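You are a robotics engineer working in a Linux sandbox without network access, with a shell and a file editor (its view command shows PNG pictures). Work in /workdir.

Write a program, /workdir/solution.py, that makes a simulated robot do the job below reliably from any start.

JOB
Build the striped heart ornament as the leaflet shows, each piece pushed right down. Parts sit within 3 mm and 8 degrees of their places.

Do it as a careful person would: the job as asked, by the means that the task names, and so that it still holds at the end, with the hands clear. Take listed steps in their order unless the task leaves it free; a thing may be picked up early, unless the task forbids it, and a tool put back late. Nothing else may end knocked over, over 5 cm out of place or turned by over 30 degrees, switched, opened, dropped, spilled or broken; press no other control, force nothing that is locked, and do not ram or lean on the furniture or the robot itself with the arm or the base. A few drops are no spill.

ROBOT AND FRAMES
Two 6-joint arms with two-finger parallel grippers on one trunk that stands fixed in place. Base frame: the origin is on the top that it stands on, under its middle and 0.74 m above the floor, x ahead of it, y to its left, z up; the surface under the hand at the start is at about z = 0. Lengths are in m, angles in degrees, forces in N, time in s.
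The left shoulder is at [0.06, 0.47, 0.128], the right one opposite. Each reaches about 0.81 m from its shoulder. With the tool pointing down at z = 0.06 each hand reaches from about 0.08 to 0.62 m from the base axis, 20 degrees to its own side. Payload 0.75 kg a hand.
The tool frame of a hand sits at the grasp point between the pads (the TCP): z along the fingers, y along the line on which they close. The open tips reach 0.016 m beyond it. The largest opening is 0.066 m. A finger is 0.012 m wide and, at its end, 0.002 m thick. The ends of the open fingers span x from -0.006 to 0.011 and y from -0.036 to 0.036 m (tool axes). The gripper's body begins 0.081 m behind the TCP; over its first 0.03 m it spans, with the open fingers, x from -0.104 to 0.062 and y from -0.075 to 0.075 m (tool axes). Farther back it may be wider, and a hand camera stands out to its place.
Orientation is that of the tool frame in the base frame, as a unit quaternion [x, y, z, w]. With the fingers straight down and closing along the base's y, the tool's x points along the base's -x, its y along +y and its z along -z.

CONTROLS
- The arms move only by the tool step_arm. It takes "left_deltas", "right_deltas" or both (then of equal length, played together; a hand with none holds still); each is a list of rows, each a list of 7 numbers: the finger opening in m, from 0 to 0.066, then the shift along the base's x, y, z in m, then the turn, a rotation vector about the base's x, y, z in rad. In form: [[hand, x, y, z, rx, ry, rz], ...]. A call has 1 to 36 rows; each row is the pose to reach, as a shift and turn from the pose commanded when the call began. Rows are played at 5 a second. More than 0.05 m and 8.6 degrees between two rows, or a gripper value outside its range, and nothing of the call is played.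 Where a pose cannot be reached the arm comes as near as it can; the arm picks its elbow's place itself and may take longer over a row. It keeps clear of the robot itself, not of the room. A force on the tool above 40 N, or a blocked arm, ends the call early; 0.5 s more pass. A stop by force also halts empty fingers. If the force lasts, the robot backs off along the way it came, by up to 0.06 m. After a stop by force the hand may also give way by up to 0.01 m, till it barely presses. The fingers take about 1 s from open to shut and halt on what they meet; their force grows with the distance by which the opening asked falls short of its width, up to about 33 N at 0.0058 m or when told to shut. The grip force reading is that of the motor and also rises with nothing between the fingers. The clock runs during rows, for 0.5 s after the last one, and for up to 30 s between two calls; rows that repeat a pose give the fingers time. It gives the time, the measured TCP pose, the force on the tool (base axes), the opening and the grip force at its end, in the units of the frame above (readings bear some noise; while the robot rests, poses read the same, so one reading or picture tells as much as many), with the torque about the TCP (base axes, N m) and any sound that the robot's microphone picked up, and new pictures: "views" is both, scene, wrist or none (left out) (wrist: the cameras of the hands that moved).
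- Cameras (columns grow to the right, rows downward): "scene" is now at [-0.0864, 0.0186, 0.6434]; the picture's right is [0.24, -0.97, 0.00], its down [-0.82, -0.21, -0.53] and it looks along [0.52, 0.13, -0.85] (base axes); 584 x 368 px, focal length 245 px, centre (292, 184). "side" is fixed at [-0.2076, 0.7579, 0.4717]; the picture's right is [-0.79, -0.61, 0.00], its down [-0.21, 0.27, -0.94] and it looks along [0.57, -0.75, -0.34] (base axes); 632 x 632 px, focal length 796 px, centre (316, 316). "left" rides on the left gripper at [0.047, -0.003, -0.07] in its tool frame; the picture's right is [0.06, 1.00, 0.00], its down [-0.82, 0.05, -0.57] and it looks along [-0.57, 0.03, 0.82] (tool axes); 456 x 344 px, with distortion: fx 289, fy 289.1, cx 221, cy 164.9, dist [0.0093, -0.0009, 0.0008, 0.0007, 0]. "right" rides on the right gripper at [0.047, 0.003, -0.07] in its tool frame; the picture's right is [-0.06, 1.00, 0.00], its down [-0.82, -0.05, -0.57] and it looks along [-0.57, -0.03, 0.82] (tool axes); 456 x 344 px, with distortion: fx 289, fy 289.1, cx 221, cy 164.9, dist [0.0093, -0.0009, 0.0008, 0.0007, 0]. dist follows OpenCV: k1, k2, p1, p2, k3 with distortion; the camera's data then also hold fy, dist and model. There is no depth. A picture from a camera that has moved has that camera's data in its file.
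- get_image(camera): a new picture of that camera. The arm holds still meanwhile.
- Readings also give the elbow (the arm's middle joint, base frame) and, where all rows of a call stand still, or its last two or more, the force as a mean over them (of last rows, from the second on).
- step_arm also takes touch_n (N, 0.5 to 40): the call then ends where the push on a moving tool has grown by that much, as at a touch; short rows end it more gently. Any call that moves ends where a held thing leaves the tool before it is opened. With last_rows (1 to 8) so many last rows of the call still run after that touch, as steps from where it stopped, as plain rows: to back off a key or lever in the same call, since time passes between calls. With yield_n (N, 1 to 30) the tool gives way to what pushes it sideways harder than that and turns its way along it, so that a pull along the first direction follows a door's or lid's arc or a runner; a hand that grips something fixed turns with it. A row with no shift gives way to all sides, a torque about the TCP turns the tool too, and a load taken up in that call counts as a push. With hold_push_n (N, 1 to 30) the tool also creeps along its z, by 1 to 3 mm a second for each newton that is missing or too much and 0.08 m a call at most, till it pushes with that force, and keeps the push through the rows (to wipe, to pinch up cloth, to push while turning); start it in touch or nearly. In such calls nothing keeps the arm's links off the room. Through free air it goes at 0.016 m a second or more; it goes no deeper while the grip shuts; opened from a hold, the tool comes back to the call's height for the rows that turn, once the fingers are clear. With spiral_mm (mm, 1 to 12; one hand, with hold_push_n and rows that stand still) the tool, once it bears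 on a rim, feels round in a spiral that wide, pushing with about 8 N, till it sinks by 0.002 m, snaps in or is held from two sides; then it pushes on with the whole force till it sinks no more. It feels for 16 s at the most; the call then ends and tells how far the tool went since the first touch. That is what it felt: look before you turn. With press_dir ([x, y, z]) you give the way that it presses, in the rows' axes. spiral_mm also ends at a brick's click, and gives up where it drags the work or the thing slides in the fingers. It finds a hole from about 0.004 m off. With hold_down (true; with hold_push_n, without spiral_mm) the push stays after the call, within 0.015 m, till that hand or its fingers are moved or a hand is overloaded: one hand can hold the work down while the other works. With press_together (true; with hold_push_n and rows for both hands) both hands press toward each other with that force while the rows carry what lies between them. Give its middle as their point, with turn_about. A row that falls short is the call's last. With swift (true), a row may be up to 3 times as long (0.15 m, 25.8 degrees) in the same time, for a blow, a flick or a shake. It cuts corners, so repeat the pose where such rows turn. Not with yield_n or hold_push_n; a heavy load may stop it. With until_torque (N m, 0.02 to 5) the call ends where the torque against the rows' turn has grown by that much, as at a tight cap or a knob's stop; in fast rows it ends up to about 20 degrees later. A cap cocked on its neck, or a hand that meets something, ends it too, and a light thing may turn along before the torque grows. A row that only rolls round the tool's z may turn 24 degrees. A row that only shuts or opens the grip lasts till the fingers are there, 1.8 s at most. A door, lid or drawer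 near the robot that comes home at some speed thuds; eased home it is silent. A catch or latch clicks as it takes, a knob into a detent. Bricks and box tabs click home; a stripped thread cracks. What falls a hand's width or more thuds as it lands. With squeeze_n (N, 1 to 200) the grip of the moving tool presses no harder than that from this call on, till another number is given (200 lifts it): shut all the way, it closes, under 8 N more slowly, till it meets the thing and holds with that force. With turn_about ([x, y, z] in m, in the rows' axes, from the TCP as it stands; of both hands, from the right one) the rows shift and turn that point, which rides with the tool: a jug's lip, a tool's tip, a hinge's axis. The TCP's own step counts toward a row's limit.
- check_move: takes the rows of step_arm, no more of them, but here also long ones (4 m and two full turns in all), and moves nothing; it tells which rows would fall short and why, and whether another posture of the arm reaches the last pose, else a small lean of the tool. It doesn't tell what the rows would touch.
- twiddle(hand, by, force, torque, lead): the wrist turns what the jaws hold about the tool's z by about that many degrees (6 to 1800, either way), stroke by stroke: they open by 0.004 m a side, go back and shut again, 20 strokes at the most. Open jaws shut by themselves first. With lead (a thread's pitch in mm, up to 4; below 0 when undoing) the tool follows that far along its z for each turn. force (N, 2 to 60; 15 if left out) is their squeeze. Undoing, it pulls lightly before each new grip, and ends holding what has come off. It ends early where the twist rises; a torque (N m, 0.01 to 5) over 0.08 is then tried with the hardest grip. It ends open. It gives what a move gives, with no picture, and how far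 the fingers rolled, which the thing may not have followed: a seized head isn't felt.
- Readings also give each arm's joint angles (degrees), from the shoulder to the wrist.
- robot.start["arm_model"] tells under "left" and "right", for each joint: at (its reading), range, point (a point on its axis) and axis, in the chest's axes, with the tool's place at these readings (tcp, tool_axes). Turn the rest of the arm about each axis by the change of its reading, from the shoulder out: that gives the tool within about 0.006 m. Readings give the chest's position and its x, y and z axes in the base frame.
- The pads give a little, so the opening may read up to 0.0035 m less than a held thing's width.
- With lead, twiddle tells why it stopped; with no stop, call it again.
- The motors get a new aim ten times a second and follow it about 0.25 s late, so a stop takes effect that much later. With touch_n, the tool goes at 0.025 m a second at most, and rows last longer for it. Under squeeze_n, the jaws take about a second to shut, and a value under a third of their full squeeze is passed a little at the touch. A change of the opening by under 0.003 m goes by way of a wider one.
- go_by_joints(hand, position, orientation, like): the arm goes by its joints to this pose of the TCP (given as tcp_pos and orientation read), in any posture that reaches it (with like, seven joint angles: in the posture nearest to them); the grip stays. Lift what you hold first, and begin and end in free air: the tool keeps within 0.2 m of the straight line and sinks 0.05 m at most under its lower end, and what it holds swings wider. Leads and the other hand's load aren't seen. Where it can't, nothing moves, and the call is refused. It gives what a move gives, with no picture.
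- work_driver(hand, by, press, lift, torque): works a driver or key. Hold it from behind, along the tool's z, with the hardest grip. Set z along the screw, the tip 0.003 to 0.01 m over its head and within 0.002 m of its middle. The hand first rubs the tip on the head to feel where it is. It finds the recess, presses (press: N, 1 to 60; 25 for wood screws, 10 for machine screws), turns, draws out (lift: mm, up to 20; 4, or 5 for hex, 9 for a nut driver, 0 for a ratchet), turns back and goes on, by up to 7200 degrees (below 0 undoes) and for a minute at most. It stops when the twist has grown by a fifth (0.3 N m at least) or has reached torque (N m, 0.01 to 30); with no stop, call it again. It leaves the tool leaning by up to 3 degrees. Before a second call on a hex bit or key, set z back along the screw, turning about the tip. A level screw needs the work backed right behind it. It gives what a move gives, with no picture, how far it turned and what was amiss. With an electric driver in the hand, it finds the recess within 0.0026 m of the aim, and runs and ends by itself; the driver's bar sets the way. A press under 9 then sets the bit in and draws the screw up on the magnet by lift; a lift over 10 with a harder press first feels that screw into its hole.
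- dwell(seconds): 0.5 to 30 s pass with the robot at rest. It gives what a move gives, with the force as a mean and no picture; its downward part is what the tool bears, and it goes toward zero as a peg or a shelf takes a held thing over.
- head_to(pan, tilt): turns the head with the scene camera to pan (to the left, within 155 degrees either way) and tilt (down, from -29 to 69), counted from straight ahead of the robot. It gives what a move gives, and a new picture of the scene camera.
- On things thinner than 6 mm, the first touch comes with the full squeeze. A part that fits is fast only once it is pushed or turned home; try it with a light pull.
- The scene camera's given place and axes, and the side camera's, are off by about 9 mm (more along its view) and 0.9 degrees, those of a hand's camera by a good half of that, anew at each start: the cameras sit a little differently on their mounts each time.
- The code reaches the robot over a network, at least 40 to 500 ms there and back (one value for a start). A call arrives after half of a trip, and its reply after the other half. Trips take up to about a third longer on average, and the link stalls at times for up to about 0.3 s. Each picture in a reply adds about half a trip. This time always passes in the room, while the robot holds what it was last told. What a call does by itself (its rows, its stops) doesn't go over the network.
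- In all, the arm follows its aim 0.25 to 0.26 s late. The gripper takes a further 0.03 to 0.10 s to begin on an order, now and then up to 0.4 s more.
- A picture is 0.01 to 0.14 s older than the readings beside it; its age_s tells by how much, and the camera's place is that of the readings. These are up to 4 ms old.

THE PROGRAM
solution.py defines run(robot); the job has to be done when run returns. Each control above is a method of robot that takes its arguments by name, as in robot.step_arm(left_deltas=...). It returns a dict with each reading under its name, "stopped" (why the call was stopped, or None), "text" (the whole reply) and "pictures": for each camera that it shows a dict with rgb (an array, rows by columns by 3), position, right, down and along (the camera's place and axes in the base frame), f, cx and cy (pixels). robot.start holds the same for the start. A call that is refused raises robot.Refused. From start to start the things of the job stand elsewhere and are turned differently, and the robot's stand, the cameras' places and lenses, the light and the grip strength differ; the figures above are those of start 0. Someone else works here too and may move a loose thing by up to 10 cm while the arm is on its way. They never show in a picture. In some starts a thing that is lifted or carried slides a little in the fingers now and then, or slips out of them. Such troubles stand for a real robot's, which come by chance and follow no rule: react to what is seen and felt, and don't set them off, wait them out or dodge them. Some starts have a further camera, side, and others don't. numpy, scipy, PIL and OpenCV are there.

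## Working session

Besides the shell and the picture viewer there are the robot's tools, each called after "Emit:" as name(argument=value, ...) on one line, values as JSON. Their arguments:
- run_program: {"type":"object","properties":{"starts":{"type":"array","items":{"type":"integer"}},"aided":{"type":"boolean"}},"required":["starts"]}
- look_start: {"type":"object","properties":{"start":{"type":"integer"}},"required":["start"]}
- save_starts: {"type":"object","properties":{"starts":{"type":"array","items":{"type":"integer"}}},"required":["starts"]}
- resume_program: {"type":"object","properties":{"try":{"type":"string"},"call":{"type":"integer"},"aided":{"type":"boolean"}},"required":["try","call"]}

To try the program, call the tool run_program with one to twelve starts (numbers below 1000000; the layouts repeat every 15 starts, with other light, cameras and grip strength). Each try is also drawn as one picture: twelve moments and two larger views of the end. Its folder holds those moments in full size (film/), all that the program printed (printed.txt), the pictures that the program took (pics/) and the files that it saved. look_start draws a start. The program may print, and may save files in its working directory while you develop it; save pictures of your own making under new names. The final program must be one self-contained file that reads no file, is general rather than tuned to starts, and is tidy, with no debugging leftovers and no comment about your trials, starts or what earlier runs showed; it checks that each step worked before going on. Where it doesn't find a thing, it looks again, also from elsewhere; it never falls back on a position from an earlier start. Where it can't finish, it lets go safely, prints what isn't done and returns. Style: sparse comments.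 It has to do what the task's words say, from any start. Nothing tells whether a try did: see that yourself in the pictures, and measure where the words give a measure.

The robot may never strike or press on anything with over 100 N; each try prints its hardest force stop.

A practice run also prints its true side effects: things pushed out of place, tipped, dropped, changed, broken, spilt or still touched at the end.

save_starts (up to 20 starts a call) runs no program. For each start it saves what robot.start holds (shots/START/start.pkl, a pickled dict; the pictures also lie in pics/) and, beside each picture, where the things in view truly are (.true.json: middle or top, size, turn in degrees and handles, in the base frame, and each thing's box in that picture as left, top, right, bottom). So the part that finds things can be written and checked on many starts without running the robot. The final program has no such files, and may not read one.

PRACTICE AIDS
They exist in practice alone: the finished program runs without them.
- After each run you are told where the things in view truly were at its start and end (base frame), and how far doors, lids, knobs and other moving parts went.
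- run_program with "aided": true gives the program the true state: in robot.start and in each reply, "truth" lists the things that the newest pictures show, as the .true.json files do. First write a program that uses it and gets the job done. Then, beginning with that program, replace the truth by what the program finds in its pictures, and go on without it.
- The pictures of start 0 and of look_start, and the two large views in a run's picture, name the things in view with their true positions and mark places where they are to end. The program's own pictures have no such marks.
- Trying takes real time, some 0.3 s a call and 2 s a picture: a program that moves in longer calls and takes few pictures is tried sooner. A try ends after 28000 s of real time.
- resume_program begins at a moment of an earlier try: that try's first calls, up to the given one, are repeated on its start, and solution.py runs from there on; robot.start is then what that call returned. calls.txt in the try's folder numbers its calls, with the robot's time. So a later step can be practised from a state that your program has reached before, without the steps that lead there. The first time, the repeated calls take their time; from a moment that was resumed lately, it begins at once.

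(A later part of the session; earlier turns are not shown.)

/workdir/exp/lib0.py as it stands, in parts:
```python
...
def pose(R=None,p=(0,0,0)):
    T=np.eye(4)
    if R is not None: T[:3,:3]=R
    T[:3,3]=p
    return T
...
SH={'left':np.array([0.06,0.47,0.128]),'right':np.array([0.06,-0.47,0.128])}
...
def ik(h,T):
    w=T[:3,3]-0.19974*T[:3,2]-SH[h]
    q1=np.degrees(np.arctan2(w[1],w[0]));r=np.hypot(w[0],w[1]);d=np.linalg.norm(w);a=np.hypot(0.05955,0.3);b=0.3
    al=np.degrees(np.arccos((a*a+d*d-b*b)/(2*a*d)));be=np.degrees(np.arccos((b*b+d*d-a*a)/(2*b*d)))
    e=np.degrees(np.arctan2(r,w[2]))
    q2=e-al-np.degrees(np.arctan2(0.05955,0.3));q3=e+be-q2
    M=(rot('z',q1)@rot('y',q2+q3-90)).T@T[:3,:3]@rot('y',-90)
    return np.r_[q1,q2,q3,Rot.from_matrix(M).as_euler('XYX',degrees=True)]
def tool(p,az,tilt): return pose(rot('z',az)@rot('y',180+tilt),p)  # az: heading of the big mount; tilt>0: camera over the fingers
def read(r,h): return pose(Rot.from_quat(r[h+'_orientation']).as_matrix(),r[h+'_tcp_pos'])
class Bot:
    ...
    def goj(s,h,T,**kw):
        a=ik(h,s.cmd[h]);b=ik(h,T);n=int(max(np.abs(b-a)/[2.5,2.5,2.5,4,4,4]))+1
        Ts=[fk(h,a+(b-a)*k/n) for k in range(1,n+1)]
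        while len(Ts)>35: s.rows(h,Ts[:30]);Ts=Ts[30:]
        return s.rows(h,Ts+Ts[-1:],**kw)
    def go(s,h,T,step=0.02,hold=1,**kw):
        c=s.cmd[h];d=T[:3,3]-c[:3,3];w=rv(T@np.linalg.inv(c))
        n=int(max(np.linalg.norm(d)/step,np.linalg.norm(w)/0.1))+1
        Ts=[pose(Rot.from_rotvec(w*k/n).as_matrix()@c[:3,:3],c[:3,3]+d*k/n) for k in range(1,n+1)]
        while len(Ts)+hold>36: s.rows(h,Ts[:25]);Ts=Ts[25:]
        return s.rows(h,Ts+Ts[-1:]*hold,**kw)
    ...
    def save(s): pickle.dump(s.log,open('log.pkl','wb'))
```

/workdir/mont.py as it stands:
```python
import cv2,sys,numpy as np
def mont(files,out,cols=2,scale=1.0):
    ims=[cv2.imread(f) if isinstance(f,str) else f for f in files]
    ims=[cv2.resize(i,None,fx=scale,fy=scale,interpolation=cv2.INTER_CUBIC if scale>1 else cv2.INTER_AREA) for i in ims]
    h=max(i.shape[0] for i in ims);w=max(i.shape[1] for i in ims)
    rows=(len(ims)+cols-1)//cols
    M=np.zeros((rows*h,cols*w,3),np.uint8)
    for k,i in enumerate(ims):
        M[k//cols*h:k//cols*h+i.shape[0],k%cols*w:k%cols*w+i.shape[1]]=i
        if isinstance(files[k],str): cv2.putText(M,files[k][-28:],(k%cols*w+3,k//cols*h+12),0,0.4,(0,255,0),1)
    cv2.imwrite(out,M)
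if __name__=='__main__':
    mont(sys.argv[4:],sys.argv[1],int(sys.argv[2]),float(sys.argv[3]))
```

```bash
cd /workdir; cat runs/$(ls runs|tail -1)/printed.txt
```

```text
arr t 9.3 p [310.1  39.4 213.7] e [ 0.1 -0.6 -6.3] dq [-0.23  1.18 -1.26  1.86  1.64 -1.65] F [6.8, -9.3, 1.0]
dwell t 11.1 p [310.1  39.6 213.8] e [ 0.1 -0.4 -6.2] dq [-0.21  1.15 -1.24  1.85  1.66 -1.64] F [6.5, -8.0, 0.8]
dwell t 12.8 p [310.   39.8 213.8] e [ 0.  -0.2 -6.2] dq [-0.22  1.11 -1.19  1.91  1.64 -1.76] F [6.4, -7.0, 0.6]
dwell t 14.6 p [309.9  39.9 213.9] e [-0.1 -0.1 -6.1] dq [-0.22  1.08 -1.17  1.92  1.65 -1.77] F [5.6, -6.8, 0.5]
dwell t 16.4 p [310.1  40.2 214.3] e [ 0.1  0.2 -5.7] dq [-0.13  1.   -1.08  1.7   1.61 -1.56] F [4.3, -6.2, 1.0]
same t 17.6 p [310.   40.2 214.4] e [ 0.   0.2 -5.6] dq [-0.14  0.99 -1.08  1.71  1.61 -1.58] F [5.4, -5.6, 0.9]
same t 18.8 p [310.   40.3 214.5] e [ 0.   0.3 -5.5] dq [-0.13  0.97 -1.08  1.72  1.63 -1.58] F [4.2, -5.4, 0.3]
x1 t 20.0 p [310.5  40.6 214.7] e [-0.5  0.6 -5.3] dq [-0.18  0.83 -0.94  1.78  1.55 -1.8 ] F [4.8, -5.9, 0.3]
x2 t 21.2 p [311.1  41.  214.7] e [-0.9  1.  -5.3] dq [-0.21  0.66 -0.66  1.7   1.3  -1.76] F [0.5, -1.2, -1.3]
x3 t 22.4 p [311.9  41.5 215.1] e [-1.1  1.5 -4.9] dq [-0.21  0.56 -0.65  1.83  1.4  -1.71] F [0.7, -2.3, -0.9]
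x4 t 23.6 p [312.7  41.9 215.3] e [-1.3  1.9 -4.7] dq [-0.13  0.44 -0.45  1.54  1.3  -1.35] F [-1.1, -0.3, -0.8]
x6 t 24.8 p [313.3  42.3 215.7] e [-2.7  2.3 -4.3] dq [-0.27  0.19 -0.21  1.66  1.22 -1.61] F [-4.0, 3.5, -2.5]
x5 t 26.0 p [313.4  42.3 215.9] e [-1.6  2.3 -4.1] dq [-0.15  0.32 -0.42  1.64  1.36 -1.54] F [-0.2, 0.5, -1.3]
x4 t 27.2 p [313.4  42.2 216.1] e [-0.6  2.2 -3.9] dq [-0.05  0.45 -0.63  1.64  1.48 -1.5 ] F [-0.1, 1.1, -1.1]
x3 t 28.4 p [313.4  42.2 216.2] e [ 0.4  2.2 -3.8] dq [ 0.01  0.5  -0.72  1.73  1.42 -1.48] F [3.1, -3.2, 1.0]
x2 t 29.6 p [312.7  41.9 216. ] e [ 0.7  1.9 -4. ] dq [ 0.07  0.63 -0.83  1.58  1.53 -1.47] F [3.9, -3.7, 0.3]
x0 t 30.8 p [310.7  40.7 215.6] e [ 0.7  0.7 -4.4] dq [-0.05  0.81 -0.99  1.62  1.45 -1.58] F [7.2, -7.4, 1.3]
x-2 t 32.0 p [308.8  40.1 213.9] e [ 0.8  0.1 -6.1] dq [-0.06  1.1  -1.11  1.62  1.56 -1.5 ] F [7.2, -8.3, 1.6]
x0 t 33.2 p [308.7  40.1 214. ] e [-1.3  0.1 -6. ] dq [-0.27  0.78 -0.63  1.46  1.18 -1.55] F [2.3, -3.6, -1.4]
y1 t 34.4 p [309.   40.3 214.2] e [-1.  -0.7 -5.8] dq [-0.31  0.94 -0.89  1.55  1.28 -1.6 ] F [2.9, -4.9, -0.6]
y2 t 35.5 p [309.9  41.1 214. ] e [-0.1 -0.9 -6. ] dq [-0.27  1.02 -0.95  1.57  1.16 -1.44] F [5.6, -5.8, 0.0]
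y3 t 36.8 p [309.9  41.6 214. ] e [-0.1 -1.4 -6. ] dq [-0.33  1.14 -1.15  1.72  1.28 -1.73] F [4.9, -6.1, 0.3]
y4 t 37.9 p [310.5  42.6 214.8] e [ 0.5 -1.4 -5.2] dq [-0.32  1.12 -1.27  1.9   1.27 -1.84] F [6.9, -7.9, 0.4]
y6 t 39.1 p [309.4  44.3 214.3] e [-0.6 -1.7 -5.7] dq [-0.47  1.09 -1.18  1.97  1.22 -1.99] F [6.6, -9.4, 0.6]
y5 t 40.3 p [309.7  44.6 214.4] e [-0.3 -0.4 -5.6] dq [-0.31  0.95 -1.01  1.88  1.3  -1.8 ] F [3.8, -4.9, -0.3]
y4 t 41.5 p [309.6  44.7 214.6] e [-0.4  0.7 -5.4] dq [-0.21  0.77 -0.82  1.83  1.36 -1.69] F [1.9, -3.0, -2.5]
y3 t 42.7 p [309.6  44.7 214.8] e [-0.4  1.7 -5.2] dq [-0.06  0.64 -0.65  1.6   1.44 -1.45] F [0.8, 0.2, -2.3]
y2 t 43.9 p [309.7  44.4 214.8] e [-0.3  2.4 -5.2] dq [ 0.02  0.56 -0.54  1.55  1.47 -1.35] F [-0.5, 0.5, -1.9]
y0 t 45.1 p [308.3  43.3 215.4] e [-1.7  3.3 -4.6] dq [-0.02  0.22 -0.2   1.46  1.41 -1.49] F [-3.5, 4.3, -2.7]
y-2 t 46.3 p [308.7  42.2 217.9] e [-1.3  4.2 -2.1] dq [ 0.1  -0.1  -0.15  1.39  1.4  -1.32] F [-3.8, 5.7, -2.7]
y0 t 47.5 p [308.6  42.  218.1] e [-1.4  2.  -1.9] dq [-0.13  0.19 -0.56  1.56  1.37 -1.65] F [2.1, -0.3, -0.1]
z1 t 48.7 p [308.6  42.  218.2] e [-1.4  2.  -2.8] dq [-0.13  0.23 -0.43  1.47  1.24 -1.52] F [-0.9, 0.2, -1.6]
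z2 t 49.9 p [308.5  42.1 218.2] e [-1.5  2.1 -3.8] dq [-0.17  0.28 -0.37  1.59  1.21 -1.57] F [-1.8, 1.6, -3.3]
z3 t 51.1 p [308.5  42.1 218.4] e [-1.5  2.1 -4.6] dq [-0.17  0.31 -0.25  1.51  1.09 -1.45] F [-1.3, 1.2, -2.1]
z4 t 52.3 p [308.5  42.4 219.9] e [-1.5  2.4 -4.1] dq [-0.14  0.25 -0.27  1.53  1.18 -1.47] F [-3.3, 4.5, -3.5]
z6 t 53.5 p [308.1  42.6 220.3] e [-1.9  2.6 -5.7] dq [-0.14  0.35 -0.18  1.49  1.28 -1.34] F [-2.5, 2.4, -4.8]
z5 t 54.7 p [308.3  42.3 220.7] e [-1.7  2.3 -4.3] dq [-0.15  0.35 -0.44  1.61  1.43 -1.62] F [-2.7, 2.9, -3.5]
z4 t 55.9 p [308.4  42.2 221. ] e [-1.6  2.2 -3. ] dq [-0.16  0.3  -0.6   1.71  1.54 -1.68] F [-2.5, 2.8, -1.3]
z3 t 57.1 p [309.   42.  221.2] e [-1.   2.  -1.8] dq [-0.1   0.29 -0.76  1.69  1.56 -1.68] F [0.0, 0.1, 0.6]
z2 t 58.3 p [309.4  41.6 221.6] e [-0.6  1.6 -0.4] dq [-0.1   0.26 -0.93  1.69  1.57 -1.55] F [2.0, -1.9, 1.2]
z0 t 59.5 p [309.9  41.2 221.5] e [-0.1  1.2  1.5] dq [-0.15  0.19 -1.17  1.97  1.55 -1.83] F [2.4, -2.1, 3.1]
z-2 t 60.7 p [309.4  41.3 219.7] e [-0.6  1.3  1.7] dq [-0.13  0.12 -1.07  1.77  1.56 -1.64] F [2.8, -3.1, 3.7]
z0 t 61.9 p [309.4  41.3 219.5] e [-0.6  1.3 -0.5] dq [-0.14  0.25 -0.86  1.67  1.39 -1.52] F [0.4, -0.4, -1.2]
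```

```bash
cd /workdir; cat exp/lib0.py - > solution.py <<'E'
def view(p,az,tilt,dist,up=14):
    R=tool([0,0,0],az,tilt)[:3,:3]
    a=np.radians(35-up);d=R@np.array([-np.sin(a),0,np.cos(a)])
    return pose(R,np.array(p)-dist*d-R@[0.047,0,-0.0707])
def run(robot):
    b=Bot(robot)
    b.go('right',tool([0.3,-0.4,0.25],0,0))
    h='left'
    b.go(h,tool([0.3,0.1,0.28],0,0))
    b.goj(h,tool([0.31,0.04,0.24],90,0),views='wrist')
    T=tool([0.31,0.04,0.22],90,30)
    b.goj(h,T,views='wrist')
    for d in [(1,0,0),(-1,0,0),(0,1,0),(0,-1,0),(0,0,1),(0,0,-0.6)]:
        U=T.copy();U[:3,3]+=np.array(d)*0.025
        b.go(h,U);b.go(h,T,hold=3,views='wrist')
    for az,tilt in [(90,45),(60,30),(30,30),(0,30),(0,0),(-45,0),(-90,0),(-135,0),(-180,0),(-180,25),(-90,20),(-90,-0),(0,0),(45,0)]:
        b.goj(h,view([0.31,0.035,0.04],az,tilt,0.28,up=10),views='wrist')
    b.goj(h,tool([0.30,0.0,0.22],0,0))
    b.goj(h,view([0.31,0.035,0.04],0,20,0.12),views='wrist')
    b.goj(h,view([0.221,0.047,0.04],0,20,0.13),views='wrist')
    b.goj(h,view([0.221,0.047,0.03],0,-25,0.15),views='wrist')
    b.goj(h,tool([0.22,0.03,0.22],0,0))
    b.goj(h,view([0.422,-0.034,0.03],-106,-20,0.3))
    b.goj(h,view([0.422,-0.034,0.03],-106,-30,0.15),views='wrist')
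    b.goj(h,tool([0.35,0.1,0.25],0,0))
    b.goj(h,tool([0.3,0.45,0.25],0,0))
    h='right'
    b.goj(h,view([0.258,-0.225,0.03],0,20,0.12),views='wrist')
    b.goj(h,view([0.258,-0.225,0.03],0,-25,0.14),views='wrist')
    b.goj(h,view([0.26,-0.295,0.02],24,-25,0.15),views='wrist')
    b.goj(h,tool([0.3,-0.25,0.2],0,0))
    for az,tilt in [(0,0),(-45,0),(-90,0),(-90,30),(-90,45),(0,20),(45,0),(90,0)]:
        b.goj(h,view([0.31,0.0,0.04],az,tilt,0.27,up=10),views='wrist')
    b.save()
E
```

```text
(no output)
```

Emit:
run_program(starts=[3], aided=true)

```text
start 3: the program crashed; ended at 47 s after 19 calls; force stops 0; side effects: none; picture: runs/004_start3/film.png
truly, at the start (base frame, m): square dowel middle [0.255, 0.18, 0.09], turned -90.0 degrees; wooden spool middle [0.258, -0.225, 0.026], turned 163.0 degrees; purple heart slat middle [0.26, -0.295, 0.021], turned -66.0 degrees; blue heart slat middle [0.346, 0.182, 0.021], turned 23.0 degrees; white heart slat middle [0.399, -0.154, 0.021], turned 13.0 degrees; teal heart slat middle [0.41, 0.356, 0.021], turned -166.0 degrees; pink heart slat middle [0.221, 0.047, 0.027], turned 84.0 degrees; red heart lobe middle [0.253, 0.286, 0.029], turned 134.0 degrees; red heart lobe middle [0.422, -0.034, 0.029], turned -16.0 degrees; cast oval base middle [0.31, 0.035, 0.025], turned -90.0 degrees; heart project board middle [0.35, 0.035, 0.015], turned -90.0 degrees; striped ornament leaflet middle [0.596, 0.035, 0.133], turned -90.0 degrees; tea towel middle [0.357, -0.45, 0.021], its own corners [[0.47, -0.361, 0.014], [0.467, -0.447, 0.01], [0.261, -0.543, 0.001], [0.388, -0.409, 0.046]], 21% lying open
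truly, at the end (base frame, m): square dowel middle [0.255, 0.18, 0.09], turned -90.0 degrees; wooden spool middle [0.258, -0.225, 0.026], turned 163.0 degrees; purple heart slat middle [0.26, -0.295, 0.021], turned -66.0 degrees; blue heart slat middle [0.346, 0.182, 0.021], turned 23.0 degrees; white heart slat middle [0.399, -0.154, 0.021], turned 13.0 degrees; teal heart slat middle [0.41, 0.356, 0.021], turned -166.0 degrees; pink heart slat middle [0.221, 0.047, 0.027], turned 84.0 degrees; red heart lobe middle [0.253, 0.286, 0.029], turned 134.0 degrees; red heart lobe middle [0.422, -0.034, 0.029], turned -16.0 degrees; cast oval base middle [0.31, 0.035, 0.025], turned -90.0 degrees; heart project board middle [0.35, 0.035, 0.015], turned -90.0 degrees; tea towel middle [0.357, -0.45, 0.021], its own corners [[0.47, -0.361, 0.014], [0.467, -0.447, 0.01], [0.261, -0.543, 0.001], [0.388, -0.409, 0.046]], 21% lying open; striped ornament leaflet middle [0.596, 0.035, 0.133], turned -90.0 degrees; thread spool middle [0.66, -0.515, 0.022], turned 90.0 degrees
solution.py:20: RuntimeWarning: invalid value encountered in arccos
  al=np.degrees(np.arccos((a*a+d*d-b*b)/(2*a*d)));be=np.degrees(np.arccos((b*b+d*d-a*a)/(2*b*d)))
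  r = _umath_linalg.det(a, signature=signature)
Traceback (most recent call last):
  File "solution.py", line 70, in run
    b.goj(h,view([0.31,0.035,0.04],az,tilt,0.28,up=10),views='wrist')
    ~~~~~^^^^^^^^^^^^^^^^^^^^^^^^^^^^^^^^^^^^^^^^^^^^^^^^^^^^^^^^^^^^
  File "solution.py", line 40, in goj
    a=ik(h,s.cmd[h]);b=ik(h,T);n=int(max(np.abs(b-a)/[2.5,2.5,2.5,4,4,4]))+1
                       ~~^^^^^
  File "solution.py", line 24, in ik
    return np.r_[q1,q2,q3,Rot.from_matrix(M).as_euler('XYX',degrees=True)]
                          ~~~~~~~~~~~~~~~^^^
  File "scipy/spatial/transform/_rotation.pyx", line 1159, in scipy.spatial.transform._rotation.Rotation.from_matrix
numpy.linalg.LinAlgError: SVD did not converge
```

```bash
cd /workdir; d=runs/$(ls runs|tail -1); ls $d/pics/*png | wc -l;  python3 mont.py v/a.png 3 1.4 $(ls $d/pics/*png | tail -15 | head -7) $(ls $d/pics/*png | head -6 | tail -2)
```

```text
15
```

View /workdir/v/a.png

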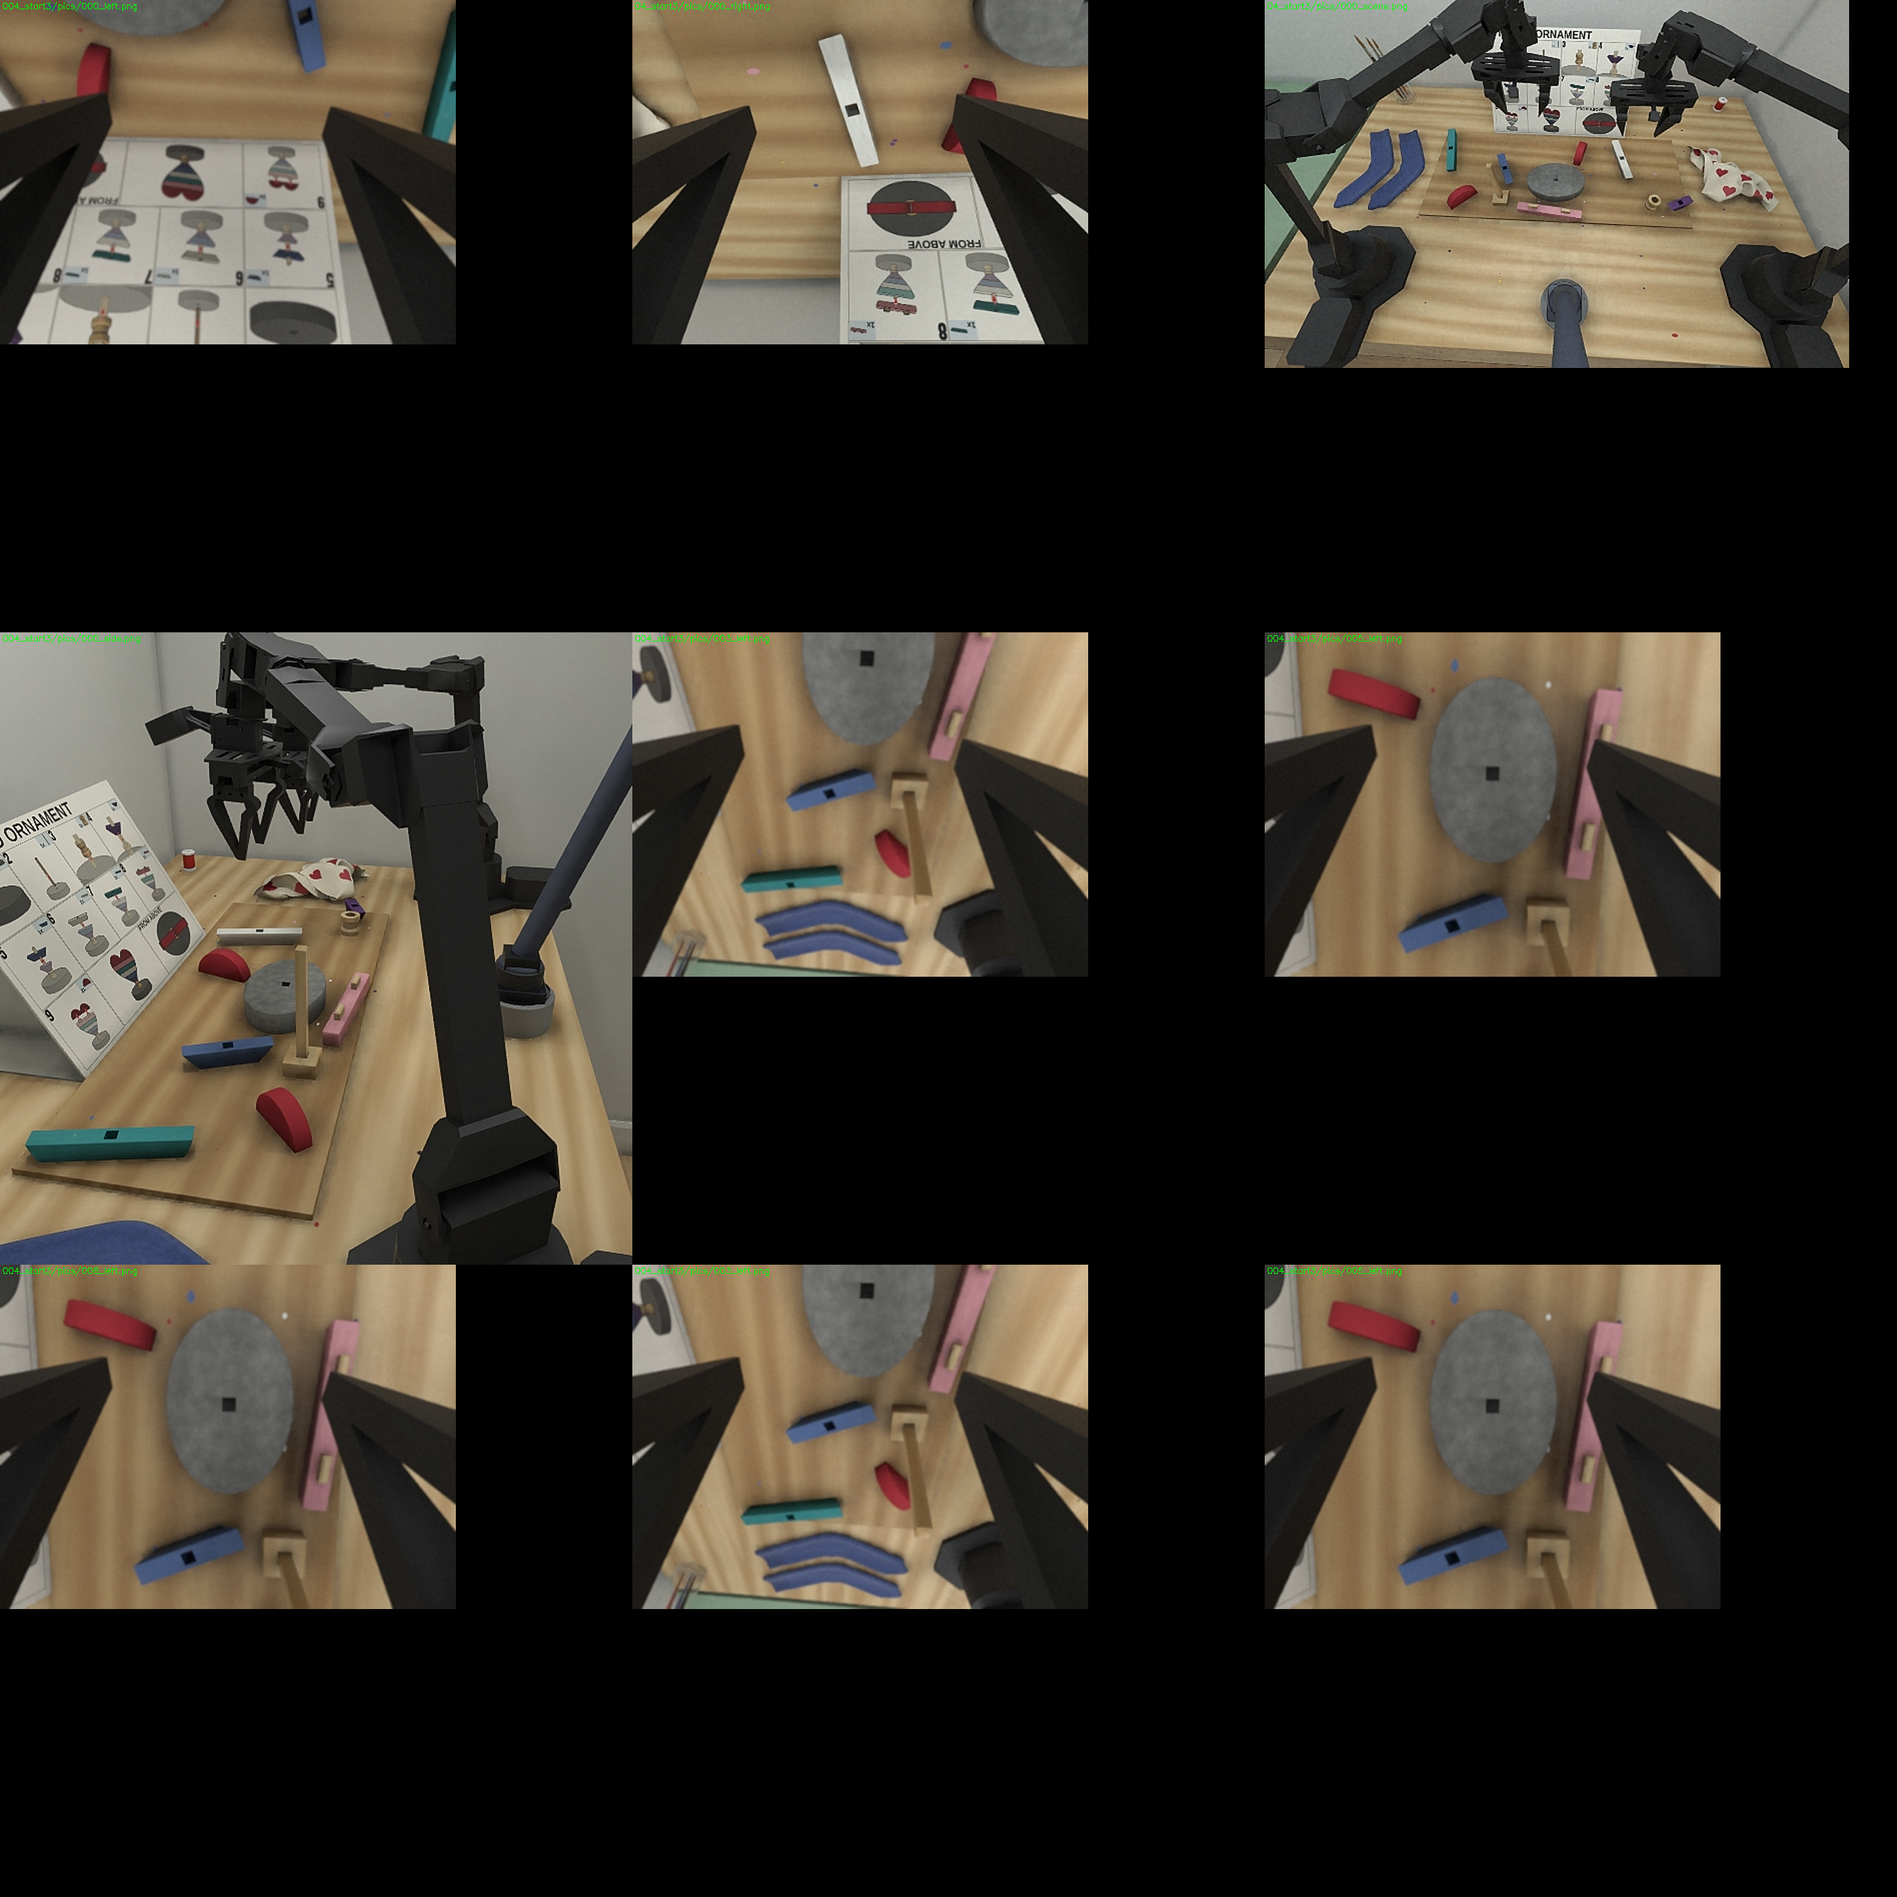

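```bash
cd /workdir; python3 - <<'E'
s=open('solution.py').read()
s=s.replace("        a=ik(h,s.cmd[h]);b=ik(h,T);n=","        if np.linalg.norm(T[:3,3]-0.2*T[:3,2]-SH[h])>0.59 or ik(h,T)[4]>123 or abs(ik(h,T)[5])>172: print('skip');return\n        a=ik(h,s.cmd[h]);b=ik(h,T);n=")
open('solution.py','w').write(s)
open('exp/lib0.py','w').write(s[:s.index('def run(')])
E
```

```text
(no output)
```

Emit:
run_program(starts=[3], aided=true)

```text
start 3: the program ran to its end; ended at 151 s after 43 calls; force stops 0; side effects: none; picture: runs/005_start3/film.png
truly, at the start (base frame, m): square dowel middle [0.255, 0.18, 0.09], turned -90.0 degrees; wooden spool middle [0.258, -0.225, 0.026], turned 163.0 degrees; purple heart slat middle [0.26, -0.295, 0.021], turned -66.0 degrees; blue heart slat middle [0.346, 0.182, 0.021], turned 23.0 degrees; white heart slat middle [0.399, -0.154, 0.021], turned 13.0 degrees; teal heart slat middle [0.41, 0.356, 0.021], turned -166.0 degrees; pink heart slat middle [0.221, 0.047, 0.027], turned 84.0 degrees; red heart lobe middle [0.253, 0.286, 0.029], turned 134.0 degrees; red heart lobe middle [0.422, -0.034, 0.029], turned -16.0 degrees; cast oval base middle [0.31, 0.035, 0.025], turned -90.0 degrees; heart project board middle [0.35, 0.035, 0.015], turned -90.0 degrees; striped ornament leaflet middle [0.596, 0.035, 0.133], turned -90.0 degrees; tea towel middle [0.357, -0.45, 0.021], its own corners [[0.47, -0.361, 0.014], [0.467, -0.447, 0.01], [0.261, -0.543, 0.001], [0.388, -0.409, 0.046]], 21% lying open
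truly, at the end (base frame, m): square dowel middle [0.255, 0.18, 0.09], turned -90.0 degrees; wooden spool middle [0.258, -0.225, 0.026], turned 163.0 degrees; purple heart slat middle [0.26, -0.295, 0.021], turned -66.0 degrees; blue heart slat middle [0.346, 0.182, 0.021], turned 23.0 degrees; white heart slat middle [0.399, -0.154, 0.021], turned 13.0 degrees; teal heart slat middle [0.41, 0.356, 0.021], turned -166.0 degrees; pink heart slat middle [0.221, 0.047, 0.027], turned 84.0 degrees; red heart lobe middle [0.253, 0.286, 0.029], turned 134.0 degrees; red heart lobe middle [0.45, 0.047, 0.029], turned -8.0 degrees; cast oval base middle [0.31, 0.035, 0.025], turned -90.0 degrees; heart project board middle [0.35, 0.035, 0.015], turned -90.0 degrees; blue sock middle [0.349, 0.495, 0.004], its own corners (two of the hem, then the upper outer ends) [[0.208, 0.532, 0.005], [0.341, 0.429, 0.005], [0.501, 0.502, 0.006], [0.474, 0.552, 0.007]], the middle of its top edge [0.321, 0.5, 0.001], 100% lying open; blue sock middle [0.349, 0.59, 0.004], its own corners (two of the hem, then the upper outer ends) [[0.208, 0.627, 0.005], [0.341, 0.524, 0.005], [0.501, 0.597, 0.006], [0.474, 0.647, 0.007]], the middle of its top edge [0.321, 0.595, 0.001], 100% lying open; striped ornament leaflet middle [0.596, 0.035, 0.133], turned -90.0 degrees; art brush middle [0.633, 0.584, 0.126], turned -152.0 degrees; art brush middle [0.632, 0.602, 0.126], turned 160.0 degrees
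skip
skip
skip
skip
skip
skip
skip
skip
```

```bash
cd /workdir; d=runs/$(ls runs|tail -1); ls $d/pics/ | grep png | tr '\n' ' ';  python3 mont.py v/a.png 3 1.3 $(ls $d/pics/*left.png | tail -4)  $(ls $d/pics/*right.png | head -6|tail -5)
```

```text
000_left.png 000_right.png 000_scene.png 000_side.png 003_left.png 005_left.png 008_left.png 010_left.png 013_left.png 015_left.png 018_left.png 020_left.png 022_left.png 023_left.png 025_left.png 026_left.png 028_left.png 029_left.png 031_left.png 032_left.png 034_left.png 035_left.png 037_left.png 038_left.png 040_left.png 045_left.png 050_right.png 051_right.png 053_right.png 056_right.png 057_right.png 059_right.png 060_right.png 062_right.png 
```

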